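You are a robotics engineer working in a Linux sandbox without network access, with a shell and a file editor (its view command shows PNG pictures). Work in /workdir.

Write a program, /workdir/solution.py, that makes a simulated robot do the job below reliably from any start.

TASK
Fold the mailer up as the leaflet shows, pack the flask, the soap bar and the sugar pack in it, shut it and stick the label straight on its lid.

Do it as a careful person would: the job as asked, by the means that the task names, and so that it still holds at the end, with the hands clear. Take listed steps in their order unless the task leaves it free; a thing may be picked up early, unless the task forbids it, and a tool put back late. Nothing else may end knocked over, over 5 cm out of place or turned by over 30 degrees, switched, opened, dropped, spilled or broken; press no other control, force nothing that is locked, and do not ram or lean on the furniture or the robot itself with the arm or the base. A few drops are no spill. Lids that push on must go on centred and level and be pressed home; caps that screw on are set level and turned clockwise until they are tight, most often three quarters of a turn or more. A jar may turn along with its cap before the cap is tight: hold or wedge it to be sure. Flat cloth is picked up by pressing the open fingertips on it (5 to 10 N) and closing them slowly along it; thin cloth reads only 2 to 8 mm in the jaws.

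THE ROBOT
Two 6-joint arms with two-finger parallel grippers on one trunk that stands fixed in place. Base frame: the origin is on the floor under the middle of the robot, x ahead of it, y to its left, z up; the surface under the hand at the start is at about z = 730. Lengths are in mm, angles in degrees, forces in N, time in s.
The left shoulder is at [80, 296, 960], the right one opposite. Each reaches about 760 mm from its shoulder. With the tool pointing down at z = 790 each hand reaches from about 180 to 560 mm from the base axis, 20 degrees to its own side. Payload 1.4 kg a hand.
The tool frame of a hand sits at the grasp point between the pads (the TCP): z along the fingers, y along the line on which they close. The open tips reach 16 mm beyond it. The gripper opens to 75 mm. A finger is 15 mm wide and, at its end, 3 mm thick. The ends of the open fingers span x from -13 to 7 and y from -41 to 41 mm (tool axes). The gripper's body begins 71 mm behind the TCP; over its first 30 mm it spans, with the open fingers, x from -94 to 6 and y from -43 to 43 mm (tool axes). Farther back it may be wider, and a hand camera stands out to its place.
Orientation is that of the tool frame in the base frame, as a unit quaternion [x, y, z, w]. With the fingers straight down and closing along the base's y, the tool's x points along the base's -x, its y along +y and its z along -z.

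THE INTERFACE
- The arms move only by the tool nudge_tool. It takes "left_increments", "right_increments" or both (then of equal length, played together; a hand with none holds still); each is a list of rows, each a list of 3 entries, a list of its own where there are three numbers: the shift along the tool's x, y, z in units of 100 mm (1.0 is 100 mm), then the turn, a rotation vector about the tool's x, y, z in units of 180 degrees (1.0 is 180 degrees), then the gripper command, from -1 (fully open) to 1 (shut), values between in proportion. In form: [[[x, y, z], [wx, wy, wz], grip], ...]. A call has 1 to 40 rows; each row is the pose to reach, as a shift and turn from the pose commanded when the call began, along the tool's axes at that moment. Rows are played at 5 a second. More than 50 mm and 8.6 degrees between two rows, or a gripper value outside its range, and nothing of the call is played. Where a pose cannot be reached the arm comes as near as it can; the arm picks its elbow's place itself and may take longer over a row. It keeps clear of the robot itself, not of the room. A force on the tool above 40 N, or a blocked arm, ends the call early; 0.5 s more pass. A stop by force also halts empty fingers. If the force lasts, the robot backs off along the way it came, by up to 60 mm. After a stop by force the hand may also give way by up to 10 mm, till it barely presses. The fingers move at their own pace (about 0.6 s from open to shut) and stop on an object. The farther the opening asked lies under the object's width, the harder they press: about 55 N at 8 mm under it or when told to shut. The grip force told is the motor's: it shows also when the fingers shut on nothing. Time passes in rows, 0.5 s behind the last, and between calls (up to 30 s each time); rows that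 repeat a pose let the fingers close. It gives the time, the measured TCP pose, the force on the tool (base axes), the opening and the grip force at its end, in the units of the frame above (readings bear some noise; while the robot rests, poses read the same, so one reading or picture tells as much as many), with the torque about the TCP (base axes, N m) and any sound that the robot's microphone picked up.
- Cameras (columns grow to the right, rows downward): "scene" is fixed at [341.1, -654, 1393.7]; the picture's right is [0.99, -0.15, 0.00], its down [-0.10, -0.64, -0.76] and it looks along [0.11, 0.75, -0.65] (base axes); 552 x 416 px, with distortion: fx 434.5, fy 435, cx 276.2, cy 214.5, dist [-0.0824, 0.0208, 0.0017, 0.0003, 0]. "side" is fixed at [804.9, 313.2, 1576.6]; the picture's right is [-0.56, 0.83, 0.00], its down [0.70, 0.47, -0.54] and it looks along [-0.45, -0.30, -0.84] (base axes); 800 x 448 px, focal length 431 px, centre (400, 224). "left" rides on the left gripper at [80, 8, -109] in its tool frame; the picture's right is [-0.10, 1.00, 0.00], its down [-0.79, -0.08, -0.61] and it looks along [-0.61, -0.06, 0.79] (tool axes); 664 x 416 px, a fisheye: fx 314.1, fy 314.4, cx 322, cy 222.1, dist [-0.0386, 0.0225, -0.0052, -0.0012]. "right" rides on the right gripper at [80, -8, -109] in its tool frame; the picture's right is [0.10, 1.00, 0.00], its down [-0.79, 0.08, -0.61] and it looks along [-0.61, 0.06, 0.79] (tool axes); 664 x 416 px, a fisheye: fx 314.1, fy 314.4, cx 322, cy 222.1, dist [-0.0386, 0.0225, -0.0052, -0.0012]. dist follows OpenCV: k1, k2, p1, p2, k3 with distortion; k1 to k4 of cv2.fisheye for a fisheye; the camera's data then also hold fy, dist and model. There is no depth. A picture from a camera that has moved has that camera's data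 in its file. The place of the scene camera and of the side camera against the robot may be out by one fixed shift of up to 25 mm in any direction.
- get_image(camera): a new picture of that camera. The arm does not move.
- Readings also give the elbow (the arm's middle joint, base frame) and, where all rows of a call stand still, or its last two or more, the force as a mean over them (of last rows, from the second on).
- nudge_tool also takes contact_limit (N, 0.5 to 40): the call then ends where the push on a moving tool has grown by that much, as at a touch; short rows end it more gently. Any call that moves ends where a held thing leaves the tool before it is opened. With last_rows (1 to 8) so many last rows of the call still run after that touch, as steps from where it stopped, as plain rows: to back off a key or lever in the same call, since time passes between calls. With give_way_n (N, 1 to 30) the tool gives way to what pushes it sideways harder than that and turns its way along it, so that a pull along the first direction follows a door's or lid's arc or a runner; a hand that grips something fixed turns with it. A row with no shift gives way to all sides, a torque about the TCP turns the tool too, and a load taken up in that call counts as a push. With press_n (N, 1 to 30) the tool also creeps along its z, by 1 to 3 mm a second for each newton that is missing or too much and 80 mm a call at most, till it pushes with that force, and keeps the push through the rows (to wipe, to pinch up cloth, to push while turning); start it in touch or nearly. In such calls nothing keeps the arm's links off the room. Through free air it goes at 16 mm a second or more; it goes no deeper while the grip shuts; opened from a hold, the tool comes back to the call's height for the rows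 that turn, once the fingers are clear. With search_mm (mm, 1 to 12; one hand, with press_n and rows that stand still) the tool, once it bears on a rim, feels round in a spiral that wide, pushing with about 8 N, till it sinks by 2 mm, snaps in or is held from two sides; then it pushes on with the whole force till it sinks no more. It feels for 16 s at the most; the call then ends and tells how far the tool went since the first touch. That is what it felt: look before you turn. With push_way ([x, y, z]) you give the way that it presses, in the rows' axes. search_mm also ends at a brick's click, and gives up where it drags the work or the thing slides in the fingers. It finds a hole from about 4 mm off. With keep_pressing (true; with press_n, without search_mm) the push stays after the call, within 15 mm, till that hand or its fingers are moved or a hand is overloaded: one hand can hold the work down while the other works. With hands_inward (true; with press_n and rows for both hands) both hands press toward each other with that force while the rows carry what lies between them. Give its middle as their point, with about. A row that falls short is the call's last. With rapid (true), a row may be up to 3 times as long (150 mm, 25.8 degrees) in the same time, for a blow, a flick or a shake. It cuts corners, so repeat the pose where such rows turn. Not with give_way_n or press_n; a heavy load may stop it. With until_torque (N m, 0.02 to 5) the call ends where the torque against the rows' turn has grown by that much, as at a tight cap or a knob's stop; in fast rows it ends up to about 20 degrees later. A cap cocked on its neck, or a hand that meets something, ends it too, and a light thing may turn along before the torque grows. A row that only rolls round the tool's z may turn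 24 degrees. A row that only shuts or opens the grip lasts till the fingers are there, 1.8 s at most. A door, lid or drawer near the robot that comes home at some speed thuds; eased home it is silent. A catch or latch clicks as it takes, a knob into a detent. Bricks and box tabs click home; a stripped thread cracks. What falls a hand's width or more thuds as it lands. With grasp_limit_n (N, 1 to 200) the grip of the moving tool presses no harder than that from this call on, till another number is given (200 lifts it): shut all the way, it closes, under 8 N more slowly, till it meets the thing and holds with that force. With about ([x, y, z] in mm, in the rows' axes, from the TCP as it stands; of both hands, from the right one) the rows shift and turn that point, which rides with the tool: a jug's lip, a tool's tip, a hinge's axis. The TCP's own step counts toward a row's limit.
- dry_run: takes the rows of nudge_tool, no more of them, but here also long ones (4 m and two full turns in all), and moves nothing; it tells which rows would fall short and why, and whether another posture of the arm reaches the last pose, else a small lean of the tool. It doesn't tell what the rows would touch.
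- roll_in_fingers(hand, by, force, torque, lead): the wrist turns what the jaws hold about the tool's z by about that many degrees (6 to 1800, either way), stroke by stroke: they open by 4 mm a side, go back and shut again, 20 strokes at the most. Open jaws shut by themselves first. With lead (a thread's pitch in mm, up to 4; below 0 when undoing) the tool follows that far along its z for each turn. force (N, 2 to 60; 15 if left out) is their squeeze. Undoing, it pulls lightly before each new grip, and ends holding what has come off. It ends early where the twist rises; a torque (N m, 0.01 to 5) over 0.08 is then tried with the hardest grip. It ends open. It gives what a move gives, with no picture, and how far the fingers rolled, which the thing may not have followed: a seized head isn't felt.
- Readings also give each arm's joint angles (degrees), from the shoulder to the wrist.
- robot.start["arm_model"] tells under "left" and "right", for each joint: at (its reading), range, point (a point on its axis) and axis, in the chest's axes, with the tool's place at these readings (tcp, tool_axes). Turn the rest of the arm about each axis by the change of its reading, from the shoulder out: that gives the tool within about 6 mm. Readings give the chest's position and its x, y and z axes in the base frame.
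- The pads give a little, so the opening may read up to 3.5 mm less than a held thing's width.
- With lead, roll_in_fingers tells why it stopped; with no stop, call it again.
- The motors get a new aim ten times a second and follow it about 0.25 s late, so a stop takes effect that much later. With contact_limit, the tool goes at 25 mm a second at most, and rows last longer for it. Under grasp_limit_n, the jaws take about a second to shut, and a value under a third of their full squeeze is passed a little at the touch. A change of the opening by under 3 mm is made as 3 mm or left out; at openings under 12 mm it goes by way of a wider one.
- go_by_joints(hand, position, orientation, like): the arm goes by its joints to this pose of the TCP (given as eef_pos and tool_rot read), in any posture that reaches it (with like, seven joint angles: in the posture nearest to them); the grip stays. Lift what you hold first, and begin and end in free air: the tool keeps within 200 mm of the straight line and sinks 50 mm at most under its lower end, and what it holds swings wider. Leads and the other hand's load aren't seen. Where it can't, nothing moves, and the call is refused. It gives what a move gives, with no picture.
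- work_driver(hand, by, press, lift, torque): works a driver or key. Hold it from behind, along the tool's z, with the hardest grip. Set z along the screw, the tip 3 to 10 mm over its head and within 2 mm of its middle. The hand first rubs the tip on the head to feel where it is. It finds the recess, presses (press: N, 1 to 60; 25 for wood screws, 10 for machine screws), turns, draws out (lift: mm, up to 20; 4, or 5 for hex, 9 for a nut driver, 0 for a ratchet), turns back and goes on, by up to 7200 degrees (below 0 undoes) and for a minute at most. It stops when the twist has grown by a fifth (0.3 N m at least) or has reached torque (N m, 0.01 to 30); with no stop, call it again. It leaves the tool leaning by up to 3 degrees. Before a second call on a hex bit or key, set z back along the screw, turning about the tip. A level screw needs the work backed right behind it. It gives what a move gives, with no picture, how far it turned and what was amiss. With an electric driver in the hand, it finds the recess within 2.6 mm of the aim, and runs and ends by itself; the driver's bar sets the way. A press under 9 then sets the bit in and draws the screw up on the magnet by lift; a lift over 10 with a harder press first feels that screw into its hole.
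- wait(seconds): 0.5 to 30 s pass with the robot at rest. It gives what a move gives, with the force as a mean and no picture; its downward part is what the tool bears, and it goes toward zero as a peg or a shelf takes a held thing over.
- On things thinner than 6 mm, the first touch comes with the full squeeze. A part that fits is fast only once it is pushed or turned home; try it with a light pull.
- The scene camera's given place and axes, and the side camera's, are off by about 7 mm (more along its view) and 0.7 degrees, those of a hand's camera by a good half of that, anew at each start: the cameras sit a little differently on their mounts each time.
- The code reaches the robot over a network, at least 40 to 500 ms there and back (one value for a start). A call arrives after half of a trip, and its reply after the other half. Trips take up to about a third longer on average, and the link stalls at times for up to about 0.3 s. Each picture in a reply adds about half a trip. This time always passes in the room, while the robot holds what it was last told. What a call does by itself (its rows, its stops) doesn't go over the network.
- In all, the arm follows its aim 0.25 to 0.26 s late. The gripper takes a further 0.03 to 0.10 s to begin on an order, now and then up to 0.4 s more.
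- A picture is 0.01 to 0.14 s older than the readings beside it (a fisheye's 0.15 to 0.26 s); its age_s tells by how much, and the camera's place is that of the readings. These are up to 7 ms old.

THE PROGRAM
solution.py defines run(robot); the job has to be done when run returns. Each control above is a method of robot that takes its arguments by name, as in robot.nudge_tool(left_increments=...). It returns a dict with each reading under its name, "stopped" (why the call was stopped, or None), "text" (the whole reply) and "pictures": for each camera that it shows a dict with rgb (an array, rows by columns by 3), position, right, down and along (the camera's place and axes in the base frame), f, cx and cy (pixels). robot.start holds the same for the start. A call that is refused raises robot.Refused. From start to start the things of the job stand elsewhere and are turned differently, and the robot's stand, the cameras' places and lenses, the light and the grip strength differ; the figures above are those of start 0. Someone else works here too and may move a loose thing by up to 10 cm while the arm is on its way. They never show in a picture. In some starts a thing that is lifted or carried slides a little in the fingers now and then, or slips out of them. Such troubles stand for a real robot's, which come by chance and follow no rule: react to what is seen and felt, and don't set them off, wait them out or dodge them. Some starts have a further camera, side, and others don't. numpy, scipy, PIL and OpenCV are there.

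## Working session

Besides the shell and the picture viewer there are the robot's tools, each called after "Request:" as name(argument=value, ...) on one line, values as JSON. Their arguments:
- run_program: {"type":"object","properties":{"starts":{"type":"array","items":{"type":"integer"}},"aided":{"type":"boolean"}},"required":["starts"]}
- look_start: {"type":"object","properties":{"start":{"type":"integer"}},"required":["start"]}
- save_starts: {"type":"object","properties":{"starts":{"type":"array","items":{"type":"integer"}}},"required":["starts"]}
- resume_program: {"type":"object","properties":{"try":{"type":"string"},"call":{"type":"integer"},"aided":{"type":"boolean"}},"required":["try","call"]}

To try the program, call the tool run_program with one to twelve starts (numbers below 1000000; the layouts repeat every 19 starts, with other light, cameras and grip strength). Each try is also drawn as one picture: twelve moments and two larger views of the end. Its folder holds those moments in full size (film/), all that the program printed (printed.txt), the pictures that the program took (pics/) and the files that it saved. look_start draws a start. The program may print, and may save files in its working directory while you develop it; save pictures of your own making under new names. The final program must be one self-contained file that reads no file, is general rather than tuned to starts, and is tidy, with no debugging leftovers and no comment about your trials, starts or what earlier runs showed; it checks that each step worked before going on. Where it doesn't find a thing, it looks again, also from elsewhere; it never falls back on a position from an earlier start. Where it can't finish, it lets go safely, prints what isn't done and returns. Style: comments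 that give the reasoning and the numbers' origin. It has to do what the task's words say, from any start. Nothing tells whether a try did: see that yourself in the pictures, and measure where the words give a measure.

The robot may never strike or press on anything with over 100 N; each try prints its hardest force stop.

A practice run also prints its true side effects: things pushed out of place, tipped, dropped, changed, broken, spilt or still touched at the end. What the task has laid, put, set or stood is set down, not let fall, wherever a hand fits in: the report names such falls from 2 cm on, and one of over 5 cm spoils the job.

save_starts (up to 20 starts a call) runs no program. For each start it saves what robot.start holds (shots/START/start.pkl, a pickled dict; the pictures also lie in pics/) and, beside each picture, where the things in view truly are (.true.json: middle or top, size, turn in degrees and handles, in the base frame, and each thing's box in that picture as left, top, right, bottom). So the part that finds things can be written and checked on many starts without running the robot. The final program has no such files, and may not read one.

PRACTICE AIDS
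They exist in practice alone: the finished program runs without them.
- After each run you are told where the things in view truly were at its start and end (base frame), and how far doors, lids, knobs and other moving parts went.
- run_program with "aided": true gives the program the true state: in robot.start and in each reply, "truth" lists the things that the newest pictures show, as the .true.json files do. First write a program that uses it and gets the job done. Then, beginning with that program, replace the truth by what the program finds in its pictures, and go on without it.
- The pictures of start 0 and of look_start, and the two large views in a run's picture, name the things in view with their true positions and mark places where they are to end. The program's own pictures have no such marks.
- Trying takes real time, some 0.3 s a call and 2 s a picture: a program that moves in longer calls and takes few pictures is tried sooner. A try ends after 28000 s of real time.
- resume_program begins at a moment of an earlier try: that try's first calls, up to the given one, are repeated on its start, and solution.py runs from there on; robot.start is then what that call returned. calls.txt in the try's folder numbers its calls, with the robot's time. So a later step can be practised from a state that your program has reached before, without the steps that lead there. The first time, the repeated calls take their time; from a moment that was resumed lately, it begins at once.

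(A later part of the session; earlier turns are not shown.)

```bash
cd /workdir && tail -3 runs/111_start354/printed.txt | cut -c1-300; tail -4 runs/111_start354/calls.txt; tail -7 runs/111_start358/calls.txt; ls runs/111_start354; python3 - <<'E'
import pickle,glob,numpy as np
for f in glob.glob('/workdir/runs/111_start354/log*.pkl'):
    L=pickle.load(open(f,'rb'))
    for l in L[-2:]:
        a=l[1]; rows=a.get('right_increments',[])
        print(l[0],len(rows),[round((1-r[2])*37.5) for r in rows]); print({k:v for k,v in l[2].items() if k in('right_eef_pos','right_force','right_grip_width','right_grip_force','stopped')})
E
```

```text
55 157.4 s nudge_tool
56 159.5 s nudge_tool
57 161.5 s nudge_tool
58 168.8 s nudge_tool
55 127.4 s nudge_tool
56 129.0 s nudge_tool
57 130.6 s nudge_tool
58 138.2 s nudge_tool
59 141.0 s nudge_tool
60 142.4 s nudge_tool
61 142.4 s get_image
calls.txt
film
film.png
log.txt
log0.pkl
mark_0.pkl
mark_1.pkl
mark_end.pkl
pics
printed.txt
solution.py
nudge_tool 5 [66, 66, 66, 66, 66]
{'stopped': None, 'right_eef_pos': [507.8, -340.0, 811.6], 'right_force': [0.5, -0.8, 3.6], 'right_grip_width': 66.0, 'right_grip_force': 0.1}
nudge_tool 35 [66, 66, 66, 66, 66, 66, 66, 66, 63, 60, 57, 55, 52, 49, 46, 43, 40, 37, 35, 32, 29, 26, 23, 20, 17, 14, 12, 9, 6, 3, 0, 0, 0, 0, 0]
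{'stopped': 'stopped in row 32 (right hand): the force on the tool passed its limit at 66 N (the readings are from after the stop); the commanded pose is now the measured one', 'right_eef_pos': [513.1, -341.3, 834.8], 'right_force': [-1.6, -0.6, 1.9], 'right_grip_width': 0.3, 'right_grip_force': 45.4}
```

Request:
run_program(starts=[371,372,374,375,376,377,378,380,381,382])

```text
start 371: the program ran to its end; ended at 2052 s after 874 calls; force stops 1, the hardest at 40 N; side effects: none; picture: runs/112_start371/film.png
truly, at the start (base frame, mm): mailer middle [388.0, 133.0, 731.0], turned -85.0 degrees; flask middle [510.0, 386.0, 740.0], turned 2.0 degrees; mailer inside top [392.0, 133.0, 733.0], turned -85.0 degrees; soap bar middle [648.0, 418.0, 740.0], turned -75.0 degrees; sugar pack middle [582.0, 526.0, 740.0], turned -6.0 degrees; label middle [456.0, -204.0, 805.0], turned -100.0 degrees; mailer right front ear middle [310.0, 0.0, 731.0], turned to -0.0 degrees (shut 90.0, open 0.0); mailer right outer wall middle [400.0, -1.0, 731.0], turned to -0.0 degrees (shut 90.0, open 0.0); mailer right wall top middle [403.0, -36.0, 731.0], turned to 0.0 degrees (shut 90.0, open 0.0); mailer front wall middle [298.0, 125.0, 731.0], turned to 0.0 degrees (shut 90.0, open 0.0); mailer right inner wall middle [406.0, -70.0, 731.0], turned to 0.0 degrees (shut 90.0, open 0.0); mailer left front ear middle [289.0, 251.0, 731.0], turned to -0.0 degrees (shut 90.0, open 0.0); mailer left inner wall middle [371.0, 336.0, 731.0], turned to 0.0 degrees (shut 90.0, open 0.0); mailer left wall top middle [374.0, 302.0, 731.0], turned to 0.0 degrees (shut 90.0, open 0.0); mailer left outer wall middle [377.0, 268.0, 731.0], turned to -0.0 degrees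 (shut 90.0, open 0.0); mailer right back ear middle [488.0, 15.0, 731.0], turned to 0.0 degrees (shut 90.0, open 0.0)
truly, at the end (base frame, mm): mailer middle [366.0, -4.0, 731.0], turned -88.0 degrees; flask middle [374.0, -8.0, 743.0], turned 0.0 degrees; mailer inside top [370.0, -4.0, 733.0], turned -88.0 degrees; soap bar middle [379.0, -55.0, 743.0], turned 1.0 degrees; sugar pack middle [372.0, 39.0, 743.0], turned 0.0 degrees; label middle [367.0, -18.0, 794.0], turned -88.0 degrees; red hose coupling middle [100.0, -499.0, 737.0], turned 90.0 degrees; mailer right wall top middle [368.0, -105.0, 795.0], turned to 80.6 degrees (shut 90.0, open 0.0); label feeder middle [515.0, -215.0, 767.0], turned -100.0 degrees; mailer left wall top middle [363.0, 96.0, 795.0], turned to 81.7 degrees (shut 90.0, open 0.0); mailer right front ear middle [335.0, -105.0, 762.0], turned to 89.5 degrees (shut 90.0, open 0.0); mailer right outer wall middle [369.0, -108.0, 763.0], turned to 89.6 degrees (shut 90.0, open 0.0); mailer right inner wall middle [368.0, -101.0, 765.0], turned to 98.7 degrees (shut 90.0, open 0.0); mailer left outer wall middle [363.0, 99.0, 763.0], turned to 89.6 degrees (shut 90.0, open 0.0); mailer left front ear middle [330.0, 95.0, 762.0], turned to 89.5 degrees (shut 90.0, open 0.0); mailer left inner wall middle [363.0, 92.0, 764.0], turned to 97.6 degrees (shut 90.0, open 0.0)
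truly, parts that move: mailer right front ear turns from 90 (shut) to 0 (open) degrees: -0 at the start, -10.8 to 172 on the way, 89.5 at the end; mailer right outer wall turns from 90 (shut) to 0 (open) degrees: -0 at the start, -0.1 to 90.4 on the way, 89.6 at the end; mailer right wall top turns from 90 (shut) to 0 (open) degrees: 0 at the start, -3.1 to 107.8 on the way, 80.6 at the end; mailer front wall turns from 90 (shut) to 0 (open) degrees: 0 at the start, 0 to 141.4 on the way, 89.4 at the end; mailer right inner wall turns from 90 (shut) to 0 (open) degrees: 0 at the start, -14.9 to 121.6 on the way, 98.7 at the end; mailer left front ear turns from 90 (shut) to 0 (open) degrees: -0 at the start, -10.8 to 172 on the way, 89.5 at the end; mailer left inner wall turns from 90 (shut) to 0 (open) degrees: 0 at the start, -14.7 to 144.7 on the way, 97.6 at the end; mailer left wall top turns from 90 (shut) to 0 (open) degrees: 0 at the start, -2.5 to 104.7 on the way, 81.7 at the end
Trouble with rolling the left side: the left hand was stopped in row 14 (right hand): the force on the tool passed its limit at 40 N (the readings are from after the stop)
Done.

start 372: the program ran to its end; ended at 2470 s after 999 calls; force stops 1, the hardest at 65 N; side effects: none; picture: runs/112_start372/film.png
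truly, at the start (base frame, mm): mailer middle [330.0, -24.0, 732.0], turned -73.0 degrees; flask middle [256.0, 361.0, 740.0], turned -165.0 degrees; mailer inside top [334.0, -23.0, 733.0], turned -73.0 degrees; soap bar middle [439.0, 330.0, 740.0], turned -91.0 degrees; sugar pack middle [508.0, 229.0, 740.0], turned 16.0 degrees; label middle [283.0, -303.0, 805.0], turned -111.0 degrees; mailer front wall middle [244.0, -50.0, 732.0], turned to 0.0 degrees (shut 90.0, open 0.0); mailer right outer wall middle [369.0, -153.0, 732.0], turned to 0.0 degrees (shut 90.0, open 0.0); mailer right front ear middle [282.0, -171.0, 732.0], turned to 0.0 degrees (shut 90.0, open 0.0); mailer back wall middle [417.0, 2.0, 732.0], turned to -0.0 degrees (shut 90.0, open 0.0); mailer right wall top middle [380.0, -187.0, 732.0], turned to -0.0 degrees (shut 90.0, open 0.0); mailer right back ear middle [452.0, -119.0, 732.0], turned to -0.0 degrees (shut 90.0, open 0.0); mailer left back ear middle [379.0, 122.0, 732.0], turned to 0.0 degrees (shut 90.0, open 0.0); mailer left inner wall middle [271.0, 171.0, 732.0], turned to 0.0 degrees (shut 90.0, open 0.0); mailer right inner wall middle [389.0, -220.0, 732.0], turned to -0.0 degrees (shut 90.0, open 0.0); mailer left lid wing middle [469.0, 138.0, 732.0], turned to 0.0 degrees (shut 90.0, open 0.0)
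truly, at the end (base frame, mm): mailer middle [372.0, 21.0, 731.0], turned -91.0 degrees; mailer inside top [376.0, 20.0, 733.0], turned -91.0 degrees; soap bar middle [387.0, -27.0, 743.0], turned 1.0 degrees; sugar pack middle [386.0, 68.0, 743.0], turned -3.0 degrees; label middle [370.0, 5.0, 794.0], turned -90.0 degrees; label feeder middle [339.0, -325.0, 767.0], turned -111.0 degrees; mailer left wall top middle [374.0, 121.0, 795.0], turned to 81.3 degrees (shut 90.0, open 0.0); mailer left front ear middle [341.0, 121.0, 762.0], turned to 89.5 degrees (shut 90.0, open 0.0); mailer left outer wall middle [374.0, 124.0, 763.0], turned to 89.6 degrees (shut 90.0, open 0.0); mailer left inner wall middle [374.0, 117.0, 765.0], turned to 98.0 degrees (shut 90.0, open 0.0); mailer left lid wing middle [374.0, 109.0, 769.0], turned to 98.0 degrees (shut 90.0, open 0.0); mailer left back ear middle [406.0, 120.0, 761.0], turned to 89.5 degrees (shut 90.0, open 0.0); mailer right wall top middle [371.0, -80.0, 795.0], turned to 82.9 degrees (shut 90.0, open 0.0); mailer right front ear middle [338.0, -79.0, 762.0], turned to 89.5 degrees (shut 90.0, open 0.0); mailer right outer wall middle [371.0, -83.0, 763.0], turned to 89.6 degrees (shut 90.0, open 0.0); mailer right inner wall middle [371.0, -76.0, 764.0], turned to 96.4 degrees (shut 90.0, open 0.0)
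truly, parts that move: mailer front wall turns from 90 (shut) to 0 (open) degrees: 0 at the start, 0 to 142.1 on the way, 89.4 at the end; mailer right outer wall turns from 90 (shut) to 0 (open) degrees: 0 at the start, 0 to 89.9 on the way, 89.6 at the end; mailer right front ear turns from 90 (shut) to 0 (open) degrees: 0 at the start, -12.1 to 172 on the way, 89.5 at the end; mailer back wall turns from 90 (shut) to 0 (open) degrees: -0 at the start, -0.1 to 91.2 on the way, 90.9 at the end; mailer right wall top turns from 90 (shut) to 0 (open) degrees: -0 at the start, -2.7 to 110.7 on the way, 82.9 at the end; mailer right back ear turns from 90 (shut) to 0 (open) degrees: -0 at the start, -0 to 172 on the way, 89.5 at the end; mailer left back ear turns from 90 (shut) to 0 (open) degrees: 0 at the start, 0 to 172 on the way, 89.5 at the end; mailer left inner wall turns from 90 (shut) to 0 (open) degrees: 0 at the start, -13.5 to 112.8 on the way, 98 at the end
Trouble with rolling the right side: the right inner wall has not come down
Trouble with laying the label on the lid: the right hand was stopped in row 31 (right hand): the force on the tool passed its limit at 65 N (the readings are from after the stop)
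Done.

start 374: the program ran to its end; ended at 2371 s after 868 calls; force stops 0; side effects: none; picture: runs/112_start374/film.png
truly, at the start (base frame, mm): mailer middle [283.0, -17.0, 731.0], turned -114.0 degrees; flask middle [287.0, 398.0, 740.0], turned -154.0 degrees; mailer inside top [287.0, -19.0, 733.0], turned -114.0 degrees; soap bar middle [598.0, 385.0, 740.0], turned 64.0 degrees; sugar pack middle [529.0, 215.0, 740.0], turned -71.0 degrees; label middle [279.0, -311.0, 805.0], turned -106.0 degrees; mailer left inner wall middle [366.0, 169.0, 731.0], turned to 0.0 degrees (shut 90.0, open 0.0); mailer left wall top middle [352.0, 138.0, 731.0], turned to 0.0 degrees (shut 90.0, open 0.0); mailer front wall middle [200.0, 19.0, 731.0], turned to 0.0 degrees (shut 90.0, open 0.0); mailer back wall middle [366.0, -54.0, 731.0], turned to -0.0 degrees (shut 90.0, open 0.0); mailer left front ear middle [253.0, 134.0, 731.0], turned to -0.0 degrees (shut 90.0, open 0.0); mailer left outer wall middle [338.0, 106.0, 731.0], turned to -0.0 degrees (shut 90.0, open 0.0); mailer right outer wall middle [228.0, -141.0, 731.0], turned to -0.0 degrees (shut 90.0, open 0.0); mailer right front ear middle [150.0, -96.0, 731.0], turned to -0.0 degrees (shut 90.0, open 0.0); mailer right back ear middle [313.0, -169.0, 731.0], turned to 0.0 degrees (shut 90.0, open 0.0); mailer right wall top middle [214.0, -173.0, 731.0], turned to 0.0 degrees (shut 90.0, open 0.0)
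truly, at the end (base frame, mm): mailer middle [360.0, 44.0, 731.0], turned -85.0 degrees; flask middle [370.0, 43.0, 743.0], turned -175.0 degrees; mailer inside top [364.0, 44.0, 733.0], turned -85.0 degrees; soap bar middle [377.0, -3.0, 743.0], turned 6.0 degrees; sugar pack middle [371.0, 91.0, 743.0], turned 4.0 degrees; label middle [361.0, 25.0, 794.0], turned -86.0 degrees; label feeder middle [336.0, -327.0, 767.0], turned -106.0 degrees; mailer left wall top middle [351.0, 144.0, 795.0], turned to 81.6 degrees (shut 90.0, open 0.0); mailer left outer wall middle [351.0, 147.0, 763.0], turned to 89.6 degrees (shut 90.0, open 0.0); mailer left front ear middle [318.0, 141.0, 762.0], turned to 89.5 degrees (shut 90.0, open 0.0); mailer left inner wall middle [351.0, 140.0, 764.0], turned to 97.7 degrees (shut 90.0, open 0.0); mailer left lid wing middle [353.0, 133.0, 769.0], turned to 95.8 degrees (shut 90.0, open 0.0); mailer left back ear middle [383.0, 147.0, 761.0], turned to 89.5 degrees (shut 90.0, open 0.0); mailer right wall top middle [370.0, -56.0, 795.0], turned to 83.7 degrees (shut 90.0, open 0.0); mailer right front ear middle [337.0, -59.0, 762.0], turned to 89.5 degrees (shut 90.0, open 0.0); mailer lid middle [361.0, 44.0, 792.0], turned to 91.4 degrees (shut 90.0, open 0.0)
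truly, parts that move: mailer left inner wall turns from 90 (shut) to 0 (open) degrees: 0 at the start, 0 to 121.6 on the way, 97.7 at the end; mailer left wall top turns from 90 (shut) to 0 (open) degrees: 0 at the start, -2.7 to 97.2 on the way, 81.6 at the end; mailer front wall turns from 90 (shut) to 0 (open) degrees: 0 at the start, 0 to 142.1 on the way, 89.4 at the end; mailer back wall turns from 90 (shut) to 0 (open) degrees: -0 at the start, -0.1 to 91.2 on the way, 90.9 at the end; mailer left front ear turns from 90 (shut) to 0 (open) degrees: -0 at the start, -12.2 to 172 on the way, 89.5 at the end; mailer left outer wall turns from 90 (shut) to 0 (open) degrees: -0 at the start, -0 to 90.4 on the way, 89.6 at the end; mailer right outer wall turns from 90 (shut) to 0 (open) degrees: -0 at the start, -0.1 to 89.9 on the way, 89.6 at the end; mailer right front ear turns from 90 (shut) to 0 (open) degrees: -0 at the start, -12.2 to 171.3 on the way, 89.5 at the end
Done.

start 375: the program ran to its end; ended at 2002 s after 828 calls; force stops 0; side effects: none; picture: runs/112_start375/film.png
truly, at the start (base frame, mm): mailer middle [293.0, 25.0, 731.0], turned -83.0 degrees; flask middle [424.0, 407.0, 740.0], turned -174.0 degrees; mailer inside top [297.0, 25.0, 733.0], turned -83.0 degrees; soap bar middle [433.0, 320.0, 740.0], turned -9.0 degrees; sugar pack middle [551.0, 390.0, 740.0], turned -122.0 degrees; label middle [458.0, -243.0, 805.0], turned -107.0 degrees; mailer front wall middle [204.0, 14.0, 731.0], turned to 0.0 degrees (shut 90.0, open 0.0); mailer back wall middle [383.0, 35.0, 731.0], turned to -0.0 degrees (shut 90.0, open 0.0); mailer right outer wall middle [309.0, -109.0, 731.0], turned to -0.0 degrees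 (shut 90.0, open 0.0); mailer right front ear middle [219.0, -111.0, 731.0], turned to -0.0 degrees (shut 90.0, open 0.0); mailer left front ear middle [190.0, 140.0, 731.0], turned to -0.0 degrees (shut 90.0, open 0.0); mailer left outer wall middle [278.0, 159.0, 731.0], turned to -0.0 degrees (shut 90.0, open 0.0); mailer right wall top middle [313.0, -144.0, 731.0], turned to 0.0 degrees (shut 90.0, open 0.0); mailer right back ear middle [396.0, -91.0, 731.0], turned to 0.0 degrees (shut 90.0, open 0.0); mailer left back ear middle [367.0, 160.0, 731.0], turned to 0.0 degrees (shut 90.0, open 0.0); mailer left wall top middle [274.0, 193.0, 731.0], turned to 0.0 degrees (shut 90.0, open 0.0)
truly, at the end (base frame, mm): mailer middle [352.0, -1.0, 731.0], turned -97.0 degrees; flask middle [362.0, -2.0, 743.0], turned 173.0 degrees; mailer inside top [356.0, -1.0, 733.0], turned -97.0 degrees; soap bar middle [360.0, -48.0, 743.0], turned -8.0 degrees; sugar pack middle [373.0, 44.0, 743.0], turned 172.0 degrees; label middle [352.0, -14.0, 794.0], turned -97.0 degrees; label feeder middle [515.0, -260.0, 767.0], turned -107.0 degrees; mailer left wall top middle [364.0, 99.0, 795.0], turned to 81.4 degrees (shut 90.0, open 0.0); mailer right wall top middle [340.0, -100.0, 795.0], turned to 81.5 degrees (shut 90.0, open 0.0); mailer left front ear middle [331.0, 103.0, 762.0], turned to 89.5 degrees (shut 90.0, open 0.0); mailer left outer wall middle [364.0, 102.0, 763.0], turned to 89.6 degrees (shut 90.0, open 0.0); mailer right outer wall middle [339.0, -103.0, 763.0], turned to 89.6 degrees (shut 90.0, open 0.0); mailer left inner wall middle [364.0, 95.0, 765.0], turned to 97.9 degrees (shut 90.0, open 0.0); mailer right inner wall middle [340.0, -96.0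, 765.0], turned to 97.8 degrees (shut 90.0, open 0.0); mailer right front ear middle [307.0, -96.0, 762.0], turned to 89.5 degrees (shut 90.0, open 0.0); mailer left lid wing middle [364.0, 88.0, 769.0], turned to 95.7 degrees (shut 90.0, open 0.0)
truly, parts that move: mailer front wall turns from 90 (shut) to 0 (open) degrees: 0 at the start, 0 to 140.7 on the way, 89.4 at the end; mailer back wall turns from 90 (shut) to 0 (open) degrees: -0 at the start, -0.1 to 91.2 on the way, 90.9 at the end; mailer right outer wall turns from 90 (shut) to 0 (open) degrees: -0 at the start, -0 to 90.4 on the way, 89.6 at the end; mailer right front ear turns from 90 (shut) to 0 (open) degrees: -0 at the start, -9.2 to 172 on the way, 89.5 at the end; mailer left front ear turns from 90 (shut) to 0 (open) degrees: -0 at the start, -9.2 to 172 on the way, 89.5 at the end; mailer left outer wall turns from 90 (shut) to 0 (open) degrees: -0 at the start, -0.1 to 90.4 on the way, 89.6 at the end; mailer right wall top turns from 90 (shut) to 0 (open) degrees: 0 at the start, -3 to 97.9 on the way, 81.5 at the end; mailer right back ear turns from 90 (shut) to 0 (open) degrees: 0 at the start, 0 to 172 on the way, 89.5 at the end
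Done.

start 376: the program ran to its end; ended at 2254 s after 893 calls; force stops 1, the hardest at 40 N; side effects: none; picture: runs/112_start376/film.png
truly, at the start (base frame, mm): mailer middle [275.0, 162.0, 731.0], turned -84.0 degrees; flask middle [353.0, 447.0, 740.0], turned 4.0 degrees; mailer inside top [279.0, 162.0, 733.0], turned -84.0 degrees; soap bar middle [491.0, 427.0, 740.0], turned 73.0 degrees; sugar pack middle [225.0, 452.0, 740.0], turned -96.0 degrees; label middle [243.0, -300.0, 805.0], turned -65.0 degrees; mailer right outer wall middle [290.0, 28.0, 731.0], turned to -0.0 degrees (shut 90.0, open 0.0); mailer left outer wall middle [260.0, 296.0, 731.0], turned to -0.0 degrees (shut 90.0, open 0.0); mailer left wall top middle [256.0, 331.0, 731.0], turned to 0.0 degrees (shut 90.0, open 0.0); mailer left back ear middle [350.0, 297.0, 731.0], turned to 0.0 degrees (shut 90.0, open 0.0); mailer right wall top middle [294.0, -7.0, 731.0], turned to 0.0 degrees (shut 90.0, open 0.0); mailer right front ear middle [200.0, 27.0, 731.0], turned to -0.0 degrees (shut 90.0, open 0.0); mailer left inner wall middle [252.0, 365.0, 731.0], turned to 0.0 degrees (shut 90.0, open 0.0); mailer right inner wall middle [298.0, -41.0, 731.0], turned to 0.0 degrees (shut 90.0, open 0.0); mailer right back ear middle [378.0, 47.0, 731.0], turned to 0.0 degrees (shut 90.0, open 0.0); mailer left front ear middle [172.0, 278.0, 731.0], turned to -0.0 degrees (shut 90.0, open 0.0)
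truly, at the end (base frame, mm): mailer middle [388.0, 28.0, 731.0], turned -78.0 degrees; flask middle [396.0, 26.0, 743.0], turned 11.0 degrees; soap bar middle [411.0, -19.0, 743.0], turned 13.0 degrees; sugar pack middle [390.0, 75.0, 743.0], turned -171.0 degrees; label middle [394.0, 16.0, 794.0], turned -78.0 degrees; label feeder middle [297.0, -274.0, 767.0], turned -65.0 degrees; mailer left wall top middle [368.0, 126.0, 795.0], turned to 81.4 degrees (shut 90.0, open 0.0); mailer left outer wall middle [367.0, 129.0, 763.0], turned to 89.6 degrees (shut 90.0, open 0.0); mailer left front ear middle [336.0, 119.0, 762.0], turned to 89.5 degrees (shut 90.0, open 0.0); mailer left inner wall middle [369.0, 122.0, 765.0], turned to 97.8 degrees (shut 90.0, open 0.0); mailer left back ear middle [400.0, 132.0, 761.0], turned to 89.5 degrees (shut 90.0, open 0.0); mailer left lid wing middle [371.0, 115.0, 769.0], turned to 96.7 degrees (shut 90.0, open 0.0); mailer right wall top middle [409.0, -71.0, 795.0], turned to 81.4 degrees (shut 90.0, open 0.0); mailer right front ear middle [376.0, -77.0, 762.0], turned to 90.0 degrees (shut 90.0, open 0.0); mailer right outer wall middle [409.0, -74.0, 763.0], turned to 89.6 degrees (shut 90.0, open 0.0); mailer right inner wall middle [408.0, -67.0, 765.0], turned to 97.9 degrees (shut 90.0, open 0.0)
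truly, parts that move: mailer right outer wall turns from 90 (shut) to 0 (open) degrees: -0 at the start, -0 to 89.9 on the way, 89.6 at the end; mailer left outer wall turns from 90 (shut) to 0 (open) degrees: -0 at the start, -0.1 to 90.4 on the way, 89.6 at the end; mailer left wall top turns from 90 (shut) to 0 (open) degrees: 0 at the start, -2.6 to 100.1 on the way, 81.4 at the end; mailer left back ear turns from 90 (shut) to 0 (open) degrees: 0 at the start, 0 to 171.8 on the way, 89.5 at the end; mailer right wall top turns from 90 (shut) to 0 (open) degrees: 0 at the start, -3 to 99.5 on the way, 81.4 at the end; mailer right front ear turns from 90 (shut) to 0 (open) degrees: -0 at the start, -12.5 to 171.5 on the way, 90 at the end; mailer left inner wall turns from 90 (shut) to 0 (open) degrees: 0 at the start, 0 to 144.8 on the way, 97.8 at the end; mailer right inner wall turns from 90 (shut) to 0 (open) degrees: 0 at the start, -0.1 to 118.8 on the way, 97.9 at the end
Trouble with creasing the right back ear: the left hand was stopped in row 8 (left hand): the force on the tool passed its limit at 40 N (the readings are from after the stop)
Done.

start 377: the program ran to its end; ended at 2247 s after 967 calls; force stops 0; side effects: none; picture: runs/112_start377/film.png
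truly, at the start (base frame, mm): mailer middle [297.0, -54.0, 731.0], turned -94.0 degrees; flask middle [224.0, 393.0, 740.0], turned -83.0 degrees; mailer inside top [301.0, -55.0, 733.0], turned -94.0 degrees; soap bar middle [386.0, 279.0, 740.0], turned -96.0 degrees; sugar pack middle [275.0, 270.0, 740.0], turned 72.0 degrees; label middle [326.0, -383.0, 805.0], turned -118.0 degrees; mailer back wall middle [387.0, -60.0, 731.0], turned to -0.0 degrees (shut 90.0, open 0.0); mailer front wall middle [207.0, -49.0, 731.0], turned to 0.0 degrees (shut 90.0, open 0.0); mailer right outer wall middle [288.0, -189.0, 731.0], turned to -0.0 degrees (shut 90.0, open 0.0); mailer right back ear middle [378.0, -186.0, 731.0], turned to 0.0 degrees (shut 90.0, open 0.0); mailer lid middle [476.0, -66.0, 731.0], turned to -0.0 degrees (shut 90.0, open 0.0); mailer left back ear middle [394.0, 66.0, 731.0], turned to 0.0 degrees (shut 90.0, open 0.0); mailer left outer wall middle [305.0, 80.0, 731.0], turned to -0.0 degrees (shut 90.0, open 0.0); mailer left inner wall middle [310.0, 149.0, 731.0], turned to 0.0 degrees (shut 90.0, open 0.0); mailer right wall top middle [286.0, -224.0, 731.0], turned to 0.0 degrees (shut 90.0, open 0.0); mailer right front ear middle [200.0, -175.0, 731.0], turned to -0.0 degrees (shut 90.0, open 0.0)
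truly, at the end (base frame, mm): mailer middle [387.0, -1.0, 731.0], turned -88.0 degrees; flask middle [393.0, -2.0, 743.0], turned -178.0 degrees; mailer inside top [391.0, -1.0, 733.0], turned -88.0 degrees; soap bar middle [406.0, -50.0, 743.0], turned 6.0 degrees; sugar pack middle [402.0, 48.0, 743.0], turned -3.0 degrees; label middle [387.0, -16.0, 794.0], turned -89.0 degrees; label feeder middle [379.0, -411.0, 767.0], turned -118.0 degrees; mailer right wall top middle [391.0, -101.0, 795.0], turned to 80.4 degrees (shut 90.0, open 0.0); mailer left wall top middle [383.0, 99.0, 795.0], turned to 81.1 degrees (shut 90.0, open 0.0); mailer right front ear middle [358.0, -102.0, 762.0], turned to 89.8 degrees (shut 90.0, open 0.0); mailer right outer wall middle [391.0, -104.0, 763.0], turned to 89.6 degrees (shut 90.0, open 0.0); mailer left front ear middle [350.0, 98.0, 762.0], turned to 89.8 degrees (shut 90.0, open 0.0); mailer left outer wall middle [383.0, 102.0, 763.0], turned to 89.6 degrees (shut 90.0, open 0.0); mailer right inner wall middle [391.0, -97.0, 765.0], turned to 98.9 degrees (shut 90.0, open 0.0); mailer left inner wall middle [383.0, 95.0, 765.0], turned to 98.2 degrees (shut 90.0, open 0.0); mailer left lid wing middle [384.0, 88.0, 769.0], turned to 97.2 degrees (shut 90.0, open 0.0)
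truly, parts that move: mailer back wall turns from 90 (shut) to 0 (open) degrees: -0 at the start, -0.1 to 91.7 on the way, 90.9 at the end; mailer front wall turns from 90 (shut) to 0 (open) degrees: 0 at the start, 0 to 142.9 on the way, 89.4 at the end; mailer right outer wall turns from 90 (shut) to 0 (open) degrees: -0 at the start, -0 to 90 on the way, 89.6 at the end; mailer right back ear turns from 90 (shut) to 0 (open) degrees: 0 at the start, 0 to 171.7 on the way, 89.5 at the end; mailer lid turns from 90 (shut) to 0 (open) degrees: -0 at the start, -7.3 to 91.5 on the way, 91.4 at the end; mailer left back ear turns from 90 (shut) to 0 (open) degrees: 0 at the start, 0 to 172 on the way, 89.5 at the end; mailer left outer wall turns from 90 (shut) to 0 (open) degrees: -0 at the start, -0 to 90.5 on the way, 89.6 at the end; mailer left inner wall turns from 90 (shut) to 0 (open) degrees: 0 at the start, 0 to 118.2 on the way, 98.2 at the end
Done.

start 378: the program ran to its end; ended at 2116 s after 884 calls; force stops 0; side effects: none; picture: runs/112_start378/film.png
truly, at the start (base frame, mm): mailer middle [272.0, 58.0, 731.0], turned -86.0 degrees; flask middle [428.0, 362.0, 740.0], turned -63.0 degrees; mailer inside top [276.0, 58.0, 733.0], turned -86.0 degrees; soap bar middle [545.0, 387.0, 740.0], turned -166.0 degrees; sugar pack middle [405.0, 496.0, 740.0], turned 137.0 degrees; label middle [462.0, -276.0, 805.0], turned -110.0 degrees; mailer front wall middle [182.0, 51.0, 731.0], turned to -0.0 degrees (shut 90.0, open 0.0); mailer right outer wall middle [282.0, -77.0, 731.0], turned to -0.0 degrees (shut 90.0, open 0.0); mailer back wall middle [362.0, 65.0, 731.0], turned to -0.0 degrees (shut 90.0, open 0.0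); mailer right front ear middle [192.0, -75.0, 731.0], turned to -0.0 degrees (shut 90.0, open 0.0); mailer right back ear middle [370.0, -61.0, 731.0], turned to 0.0 degrees (shut 90.0, open 0.0); mailer right wall top middle [284.0, -111.0, 731.0], turned to 0.0 degrees (shut 90.0, open 0.0); mailer left inner wall middle [257.0, 262.0, 731.0], turned to 0.0 degrees (shut 90.0, open 0.0); mailer left wall top middle [259.0, 227.0, 731.0], turned to 0.0 degrees (shut 90.0, open 0.0); mailer right inner wall middle [287.0, -146.0, 731.0], turned to 0.0 degrees (shut 90.0, open 0.0); mailer left outer wall middle [262.0, 193.0, 731.0], turned to -0.0 degrees (shut 90.0, open 0.0)
truly, at the end (base frame, mm): mailer middle [342.0, 41.0, 731.0], turned -93.0 degrees; flask middle [347.0, 40.0, 743.0], turned -2.0 degrees; mailer inside top [346.0, 41.0, 733.0], turned -93.0 degrees; soap bar middle [352.0, -9.0, 743.0], turned -180.0 degrees; sugar pack middle [357.0, 90.0, 743.0], turned 174.0 degrees; label middle [342.0, 24.0, 794.0], turned -94.0 degrees; mailer left wall top middle [347.0, 141.0, 795.0], turned to 81.5 degrees (shut 90.0, open 0.0); label feeder middle [518.0, -297.0, 767.0], turned -110.0 degrees; mailer left outer wall middle [347.0, 144.0, 763.0], turned to 89.6 degrees (shut 90.0, open 0.0); mailer left front ear middle [314.0, 142.0, 762.0], turned to 89.5 degrees (shut 90.0, open 0.0); mailer left inner wall middle [346.0, 137.0, 765.0], turned to 97.8 degrees (shut 90.0, open 0.0); mailer left lid wing middle [347.0, 130.0, 769.0], turned to 95.9 degrees (shut 90.0, open 0.0); mailer left back ear middle [379.0, 139.0, 761.0], turned to 89.5 degrees (shut 90.0, open 0.0); mailer right wall top middle [337.0, -59.0, 795.0], turned to 80.8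 degrees (shut 90.0, open 0.0); mailer right outer wall middle [337.0, -63.0, 763.0], turned to 89.6 degrees (shut 90.0, open 0.0); mailer right front ear middle [304.0, -58.0, 762.0], turned to 89.5 degrees (shut 90.0, open 0.0)
truly, parts that move: mailer front wall turns from 90 (shut) to 0 (open) degrees: -0 at the start, -0 to 141.1 on the way, 89.4 at the end; mailer right outer wall turns from 90 (shut) to 0 (open) degrees: -0 at the start, -0.1 to 90.4 on the way, 89.6 at the end; mailer back wall turns from 90 (shut) to 0 (open) degrees: -0 at the start, -0 to 91.2 on the way, 90.9 at the end; mailer right front ear turns from 90 (shut) to 0 (open) degrees: -0 at the start, -10 to 172 on the way, 89.5 at the end; mailer right back ear turns from 90 (shut) to 0 (open) degrees: 0 at the start, 0 to 171.5 on the way, 89.5 at the end; mailer right wall top turns from 90 (shut) to 0 (open) degrees: 0 at the start, -3 to 101.7 on the way, 80.8 at the end; mailer left inner wall turns from 90 (shut) to 0 (open) degrees: 0 at the start, -0.1 to 134.1 on the way, 97.8 at the end; mailer left wall top turns from 90 (shut) to 0 (open) degrees: 0 at the start, -2.7 to 101.6 on the way, 81.5 at the end
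Trouble with packing the soap bar: the left hand was stopped in row 6 (left hand): the held thing left the tool
Trouble with packing the flask: the flask is not properly in the jaws
Done.

start 380: the program ran to its end; ended at 1936 s after 784 calls; force stops 0; side effects: none; picture: runs/112_start380/film.png
truly, at the start (base frame, mm): mailer middle [371.0, 35.0, 731.0], turned -127.0 degrees; flask middle [413.0, 320.0, 740.0], turned -149.0 degrees; mailer inside top [374.0, 33.0, 733.0], turned -127.0 degrees; soap bar middle [638.0, 232.0, 740.0], turned -177.0 degrees; sugar pack middle [545.0, 276.0, 740.0], turned 113.0 degrees; label middle [491.0, -295.0, 805.0], turned -98.0 degrees; mailer left front ear middle [376.0, 190.0, 731.0], turned to -0.0 degrees (shut 90.0, open 0.0); mailer right outer wall middle [290.0, -72.0, 731.0], turned to -0.0 degrees (shut 90.0, open 0.0); mailer right back ear middle [366.0, -119.0, 731.0], turned to 0.0 degrees (shut 90.0, open 0.0); mailer right wall top middle [268.0, -100.0, 731.0], turned to 0.0 degrees (shut 90.0, open 0.0); mailer left wall top middle [474.0, 171.0, 731.0], turned to 0.0 degrees (shut 90.0, open 0.0); mailer left inner wall middle [494.0, 198.0, 731.0], turned to 0.0 degrees (shut 90.0, open 0.0); mailer left outer wall middle [453.0, 143.0, 731.0], turned to -0.0 degrees (shut 90.0, open 0.0); mailer right inner wall middle [248.0, -128.0, 731.0], turned to 0.0 degrees (shut 90.0, open 0.0); mailer right front ear middle [224.0, -12.0, 731.0], turned to -0.0 degrees (shut 90.0, open 0.0); mailer front wall middle [299.0, 90.0, 731.0], turned to 0.0 degrees (shut 90.0, open 0.0)
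truly, at the end (base frame, mm): mailer middle [404.0, 41.0, 731.0], turned -89.0 degrees; flask middle [408.0, 39.0, 743.0], turned -179.0 degrees; mailer inside top [408.0, 41.0, 733.0], turned -89.0 degrees; soap bar middle [416.0, -6.0, 743.0], turned -179.0 degrees; sugar pack middle [416.0, 88.0, 743.0], turned 177.0 degrees; label middle [408.0, 27.0, 794.0], turned -89.0 degrees; mailer left wall top middle [402.0, 141.0, 795.0], turned to 83.4 degrees (shut 90.0, open 0.0); label feeder middle [550.0, -303.0, 767.0], turned -98.0 degrees; mailer left front ear middle [369.0, 140.0, 762.0], turned to 89.5 degrees (shut 90.0, open 0.0); mailer left outer wall middle [402.0, 145.0, 763.0], turned to 89.6 degrees (shut 90.0, open 0.0); mailer left inner wall middle [402.0, 137.0, 764.0], turned to 95.9 degrees (shut 90.0, open 0.0); mailer left lid wing middle [403.0, 130.0, 769.0], turned to 97.3 degrees (shut 90.0, open 0.0); mailer left back ear middle [435.0, 142.0, 761.0], turned to 89.5 degrees (shut 90.0, open 0.0); mailer right wall top middle [406.0, -59.0, 795.0], turned to 82.0 degrees (shut 90.0, open 0.0); mailer right front ear middle [373.0, -60.0, 762.0], turned to 89.5 degrees (shut 90.0, open 0.0); mailer right outer wall middle [407.0, -62.0, 763.0], turned to 89.6 degrees (shut 90.0, open 0.0)
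truly, parts that move: mailer left front ear turns from 90 (shut) to 0 (open) degrees: -0 at the start, -9.5 to 172 on the way, 89.5 at the end; mailer right outer wall turns from 90 (shut) to 0 (open) degrees: -0 at the start, -0.9 to 90.4 on the way, 89.6 at the end; mailer right back ear turns from 90 (shut) to 0 (open) degrees: 0 at the start, 0 to 172 on the way, 89.5 at the end; mailer right wall top turns from 90 (shut) to 0 (open) degrees: 0 at the start, -3 to 100.4 on the way, 82 at the end; mailer left wall top turns from 90 (shut) to 0 (open) degrees: 0 at the start, -2.9 to 101.9 on the way, 83.4 at the end; mailer left inner wall turns from 90 (shut) to 0 (open) degrees: 0 at the start, 0 to 121 on the way, 95.9 at the end; mailer left outer wall turns from 90 (shut) to 0 (open) degrees: -0 at the start, -0.1 to 90.4 on the way, 89.6 at the end; mailer right inner wall turns from 90 (shut) to 0 (open) degrees: 0 at the start, 0 to 126.5 on the way, 97.3 at the end
Done.

start 381: the program ran to its end; ended at 2071 s after 853 calls; force stops 1, the hardest at 40 N; side effects: none; picture: runs/112_start381/film.png
truly, at the start (base frame, mm): mailer middle [359.0, 7.0, 731.0], turned -103.0 degrees; flask middle [289.0, 307.0, 740.0], turned -63.0 degrees; mailer inside top [363.0, 6.0, 733.0], turned -103.0 degrees; soap bar middle [563.0, 183.0, 740.0], turned 19.0 degrees; sugar pack middle [430.0, 386.0, 740.0], turned -178.0 degrees; label middle [481.0, -375.0, 805.0], turned -118.0 degrees; mailer right outer wall middle [328.0, -125.0, 731.0], turned to -0.0 degrees (shut 90.0, open 0.0); mailer left wall top middle [398.0, 172.0, 731.0], turned to 0.0 degrees (shut 90.0, open 0.0); mailer left inner wall middle [406.0, 205.0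, 731.0], turned to 0.0 degrees (shut 90.0, open 0.0); mailer left front ear middle [301.0, 150.0, 731.0], turned to -0.0 degrees (shut 90.0, open 0.0); mailer left outer wall middle [390.0, 138.0, 731.0], turned to -0.0 degrees (shut 90.0, open 0.0); mailer right front ear middle [243.0, -96.0, 731.0], turned to -0.0 degrees (shut 90.0, open 0.0); mailer right wall top middle [320.0, -159.0, 731.0], turned to 0.0 degrees (shut 90.0, open 0.0); mailer front wall middle [271.0, 27.0, 731.0], turned to 0.0 degrees (shut 90.0, open 0.0); mailer right back ear middle [417.0, -137.0, 731.0], turned to 0.0 degrees (shut 90.0, open 0.0); mailer right inner wall middle [312.0, -192.0, 731.0], turned to 0.0 degrees (shut 90.0, open 0.0)
truly, at the end (base frame, mm): mailer middle [385.0, -21.0, 731.0], turned -91.0 degrees; flask middle [394.0, -26.0, 743.0], turned -2.0 degrees; mailer inside top [389.0, -21.0, 733.0], turned -91.0 degrees; soap bar middle [398.0, -72.0, 743.0], turned 0.0 degrees; sugar pack middle [398.0, 28.0, 743.0], turned 177.0 degrees; label middle [385.0, -34.0, 794.0], turned -91.0 degrees; label feeder middle [534.0, -403.0, 767.0], turned -118.0 degrees; mailer right wall top middle [383.0, -121.0, 795.0], turned to 80.5 degrees (shut 90.0, open 0.0); mailer right outer wall middle [383.0, -125.0, 763.0], turned to 89.6 degrees (shut 90.0, open 0.0); mailer right inner wall middle [383.0, -117.0, 765.0], turned to 98.7 degrees (shut 90.0, open 0.0); mailer right lid wing middle [384.0, -110.0, 769.0], turned to 97.2 degrees (shut 90.0, open 0.0); mailer right back ear middle [415.0, -122.0, 761.0], turned to 89.5 degrees (shut 90.0, open 0.0); mailer left wall top middle [388.0, 79.0, 795.0], turned to 81.6 degrees (shut 90.0, open 0.0); mailer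 left front ear middle [355.0, 80.0, 762.0], turned to 89.5 degrees (shut 90.0, open 0.0); mailer left outer wall middle [388.0, 82.0, 763.0], turned to 89.6 degrees (shut 90.0, open 0.0); mailer left inner wall middle [387.0, 75.0, 765.0], turned to 97.7 degrees (shut 90.0, open 0.0)
truly, parts that move: mailer right outer wall turns from 90 (shut) to 0 (open) degrees: -0 at the start, -0.1 to 90 on the way, 89.6 at the end; mailer left wall top turns from 90 (shut) to 0 (open) degrees: 0 at the start, -2.6 to 101.9 on the way, 81.6 at the end; mailer left inner wall turns from 90 (shut) to 0 (open) degrees: 0 at the start, 0 to 123.4 on the way, 97.7 at the end; mailer left front ear turns from 90 (shut) to 0 (open) degrees: -0 at the start, -11.8 to 170.9 on the way, 89.5 at the end; mailer left outer wall turns from 90 (shut) to 0 (open) degrees: -0 at the start, -0.1 to 90.4 on the way, 89.6 at the end; mailer right front ear turns from 90 (shut) to 0 (open) degrees: -0 at the start, -11.8 to 172 on the way, 89.5 at the end; mailer right wall top turns from 90 (shut) to 0 (open) degrees: 0 at the start, -2.9 to 99.3 on the way, 80.5 at the end; mailer front wall turns from 90 (shut) to 0 (open) degrees: 0 at the start, 0 to 141.9 on the way, 89.4 at the end
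Trouble with rolling the left side: the left hand was stopped in row 7 (right hand): the force on the tool passed its limit at 40 N (the readings are from after the stop)
Done.

start 382: the program ran to its end; ended at 2370 s after 940 calls; force stops 1, the hardest at 40 N; side effects: none; picture: runs/112_start382/film.png
truly, at the start (base frame, mm): mailer middle [356.0, 137.0, 731.0], turned -130.0 degrees; flask middle [368.0, 407.0, 740.0], turned 121.0 degrees; mailer inside top [359.0, 135.0, 733.0], turned -130.0 degrees; soap bar middle [594.0, 221.0, 740.0], turned -85.0 degrees; sugar pack middle [521.0, 373.0, 740.0], turned 175.0 degrees; label middle [368.0, -313.0, 805.0], turned -117.0 degrees; mailer right wall top middle [247.0, 6.0, 731.0], turned to 0.0 degrees (shut 90.0, open 0.0); mailer right outer wall middle [270.0, 33.0, 731.0], turned to -0.0 degrees (shut 90.0, open 0.0); mailer right inner wall middle [226.0, -20.0, 731.0], turned to 0.0 degrees (shut 90.0, open 0.0); mailer right back ear middle [344.0, -17.0, 731.0], turned to 0.0 degrees (shut 90.0, open 0.0); mailer left front ear middle [368.0, 291.0, 731.0], turned to -0.0 degrees (shut 90.0, open 0.0); mailer front wall middle [287.0, 195.0, 731.0], turned to 0.0 degrees (shut 90.0, open 0.0); mailer right front ear middle [207.0, 97.0, 731.0], turned to -0.0 degrees (shut 90.0, open 0.0); mailer right lid wing middle [421.0, -67.0, 731.0], turned to 0.0 degrees (shut 90.0, open 0.0); mailer left outer wall middle [442.0, 241.0, 731.0], turned to -0.0 degrees (shut 90.0, open 0.0); mailer back wall middle [426.0, 79.0, 731.0], turned to -0.0 degrees (shut 90.0, open 0.0)
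truly, at the end (base frame, mm): mailer middle [374.0, 60.0, 731.0], turned -80.0 degrees; flask middle [380.0, 62.0, 743.0], turned -168.0 degrees; soap bar middle [392.0, 18.0, 743.0], turned 12.0 degrees; sugar pack middle [381.0, 112.0, 743.0], turned -172.0 degrees; label middle [374.0, 48.0, 794.0], turned -80.0 degrees; label feeder middle [422.0, -340.0, 767.0], turned -117.0 degrees; mailer left wall top middle [356.0, 159.0, 795.0], turned to 80.7 degrees (shut 90.0, open 0.0); mailer left outer wall middle [355.0, 162.0, 763.0], turned to 89.6 degrees (shut 90.0, open 0.0); mailer left inner wall middle [357.0, 155.0, 765.0], turned to 98.6 degrees (shut 90.0, open 0.0); mailer left front ear middle [324.0, 153.0, 762.0], turned to 89.5 degrees (shut 90.0, open 0.0); mailer left back ear middle [388.0, 164.0, 761.0], turned to 89.5 degrees (shut 90.0, open 0.0); mailer left lid wing middle [359.0, 149.0, 769.0], turned to 95.2 degrees (shut 90.0, open 0.0); mailer lid middle [374.0, 60.0, 792.0], turned to 91.3 degrees (shut 90.0, open 0.0); mailer front wall middle [315.0, 49.0, 763.0], turned to 89.4 degrees (shut 90.0, open 0.0); mailer tuck flap middle [318.0, 50.0, 762.0], turned to 88.3 degrees (shut 90.0, open 0.0); mailer back wall middle [431.0, 70.0, 763.0], turned to 91.0 degrees (shut 90.0, open 0.0)
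truly, parts that move: mailer right wall top turns from 90 (shut) to 0 (open) degrees: 0 at the start, -2.7 to 100.1 on the way, 81.3 at the end; mailer right outer wall turns from 90 (shut) to 0 (open) degrees: -0 at the start, -0.3 to 89.8 on the way, 89.6 at the end; mailer right inner wall turns from 90 (shut) to 0 (open) degrees: 0 at the start, -0.1 to 133.6 on the way, 98 at the end; mailer right back ear turns from 90 (shut) to 0 (open) degrees: 0 at the start, 0 to 171.6 on the way, 89.5 at the end; mailer left front ear turns from 90 (shut) to 0 (open) degrees: -0 at the start, -9.6 to 172 on the way, 89.5 at the end; mailer front wall turns from 90 (shut) to 0 (open) degrees: 0 at the start, 0 to 140.9 on the way, 89.4 at the end; mailer right front ear turns from 90 (shut) to 0 (open) degrees: -0 at the start, -9.6 to 172 on the way, 89.5 at the end; mailer right lid wing turns from 90 (shut) to 0 (open) degrees: 0 at the start, 0 to 162.7 on the way, 95.7 at the end
Trouble with creasing the right inner wall: the flask is no longer where it was
Done.
```

```bash
cd /workdir && export OMP_NUM_THREADS=1 && cmp solution.py runs/112_start371/solution.py && echo same; python3 /tmp/ends.py 112 -1 && cp v/a.png v/ends112.png && python3 /tmp/inbox.py 112 && cp v/a.png v/inbox112.png
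```

```text
same
```

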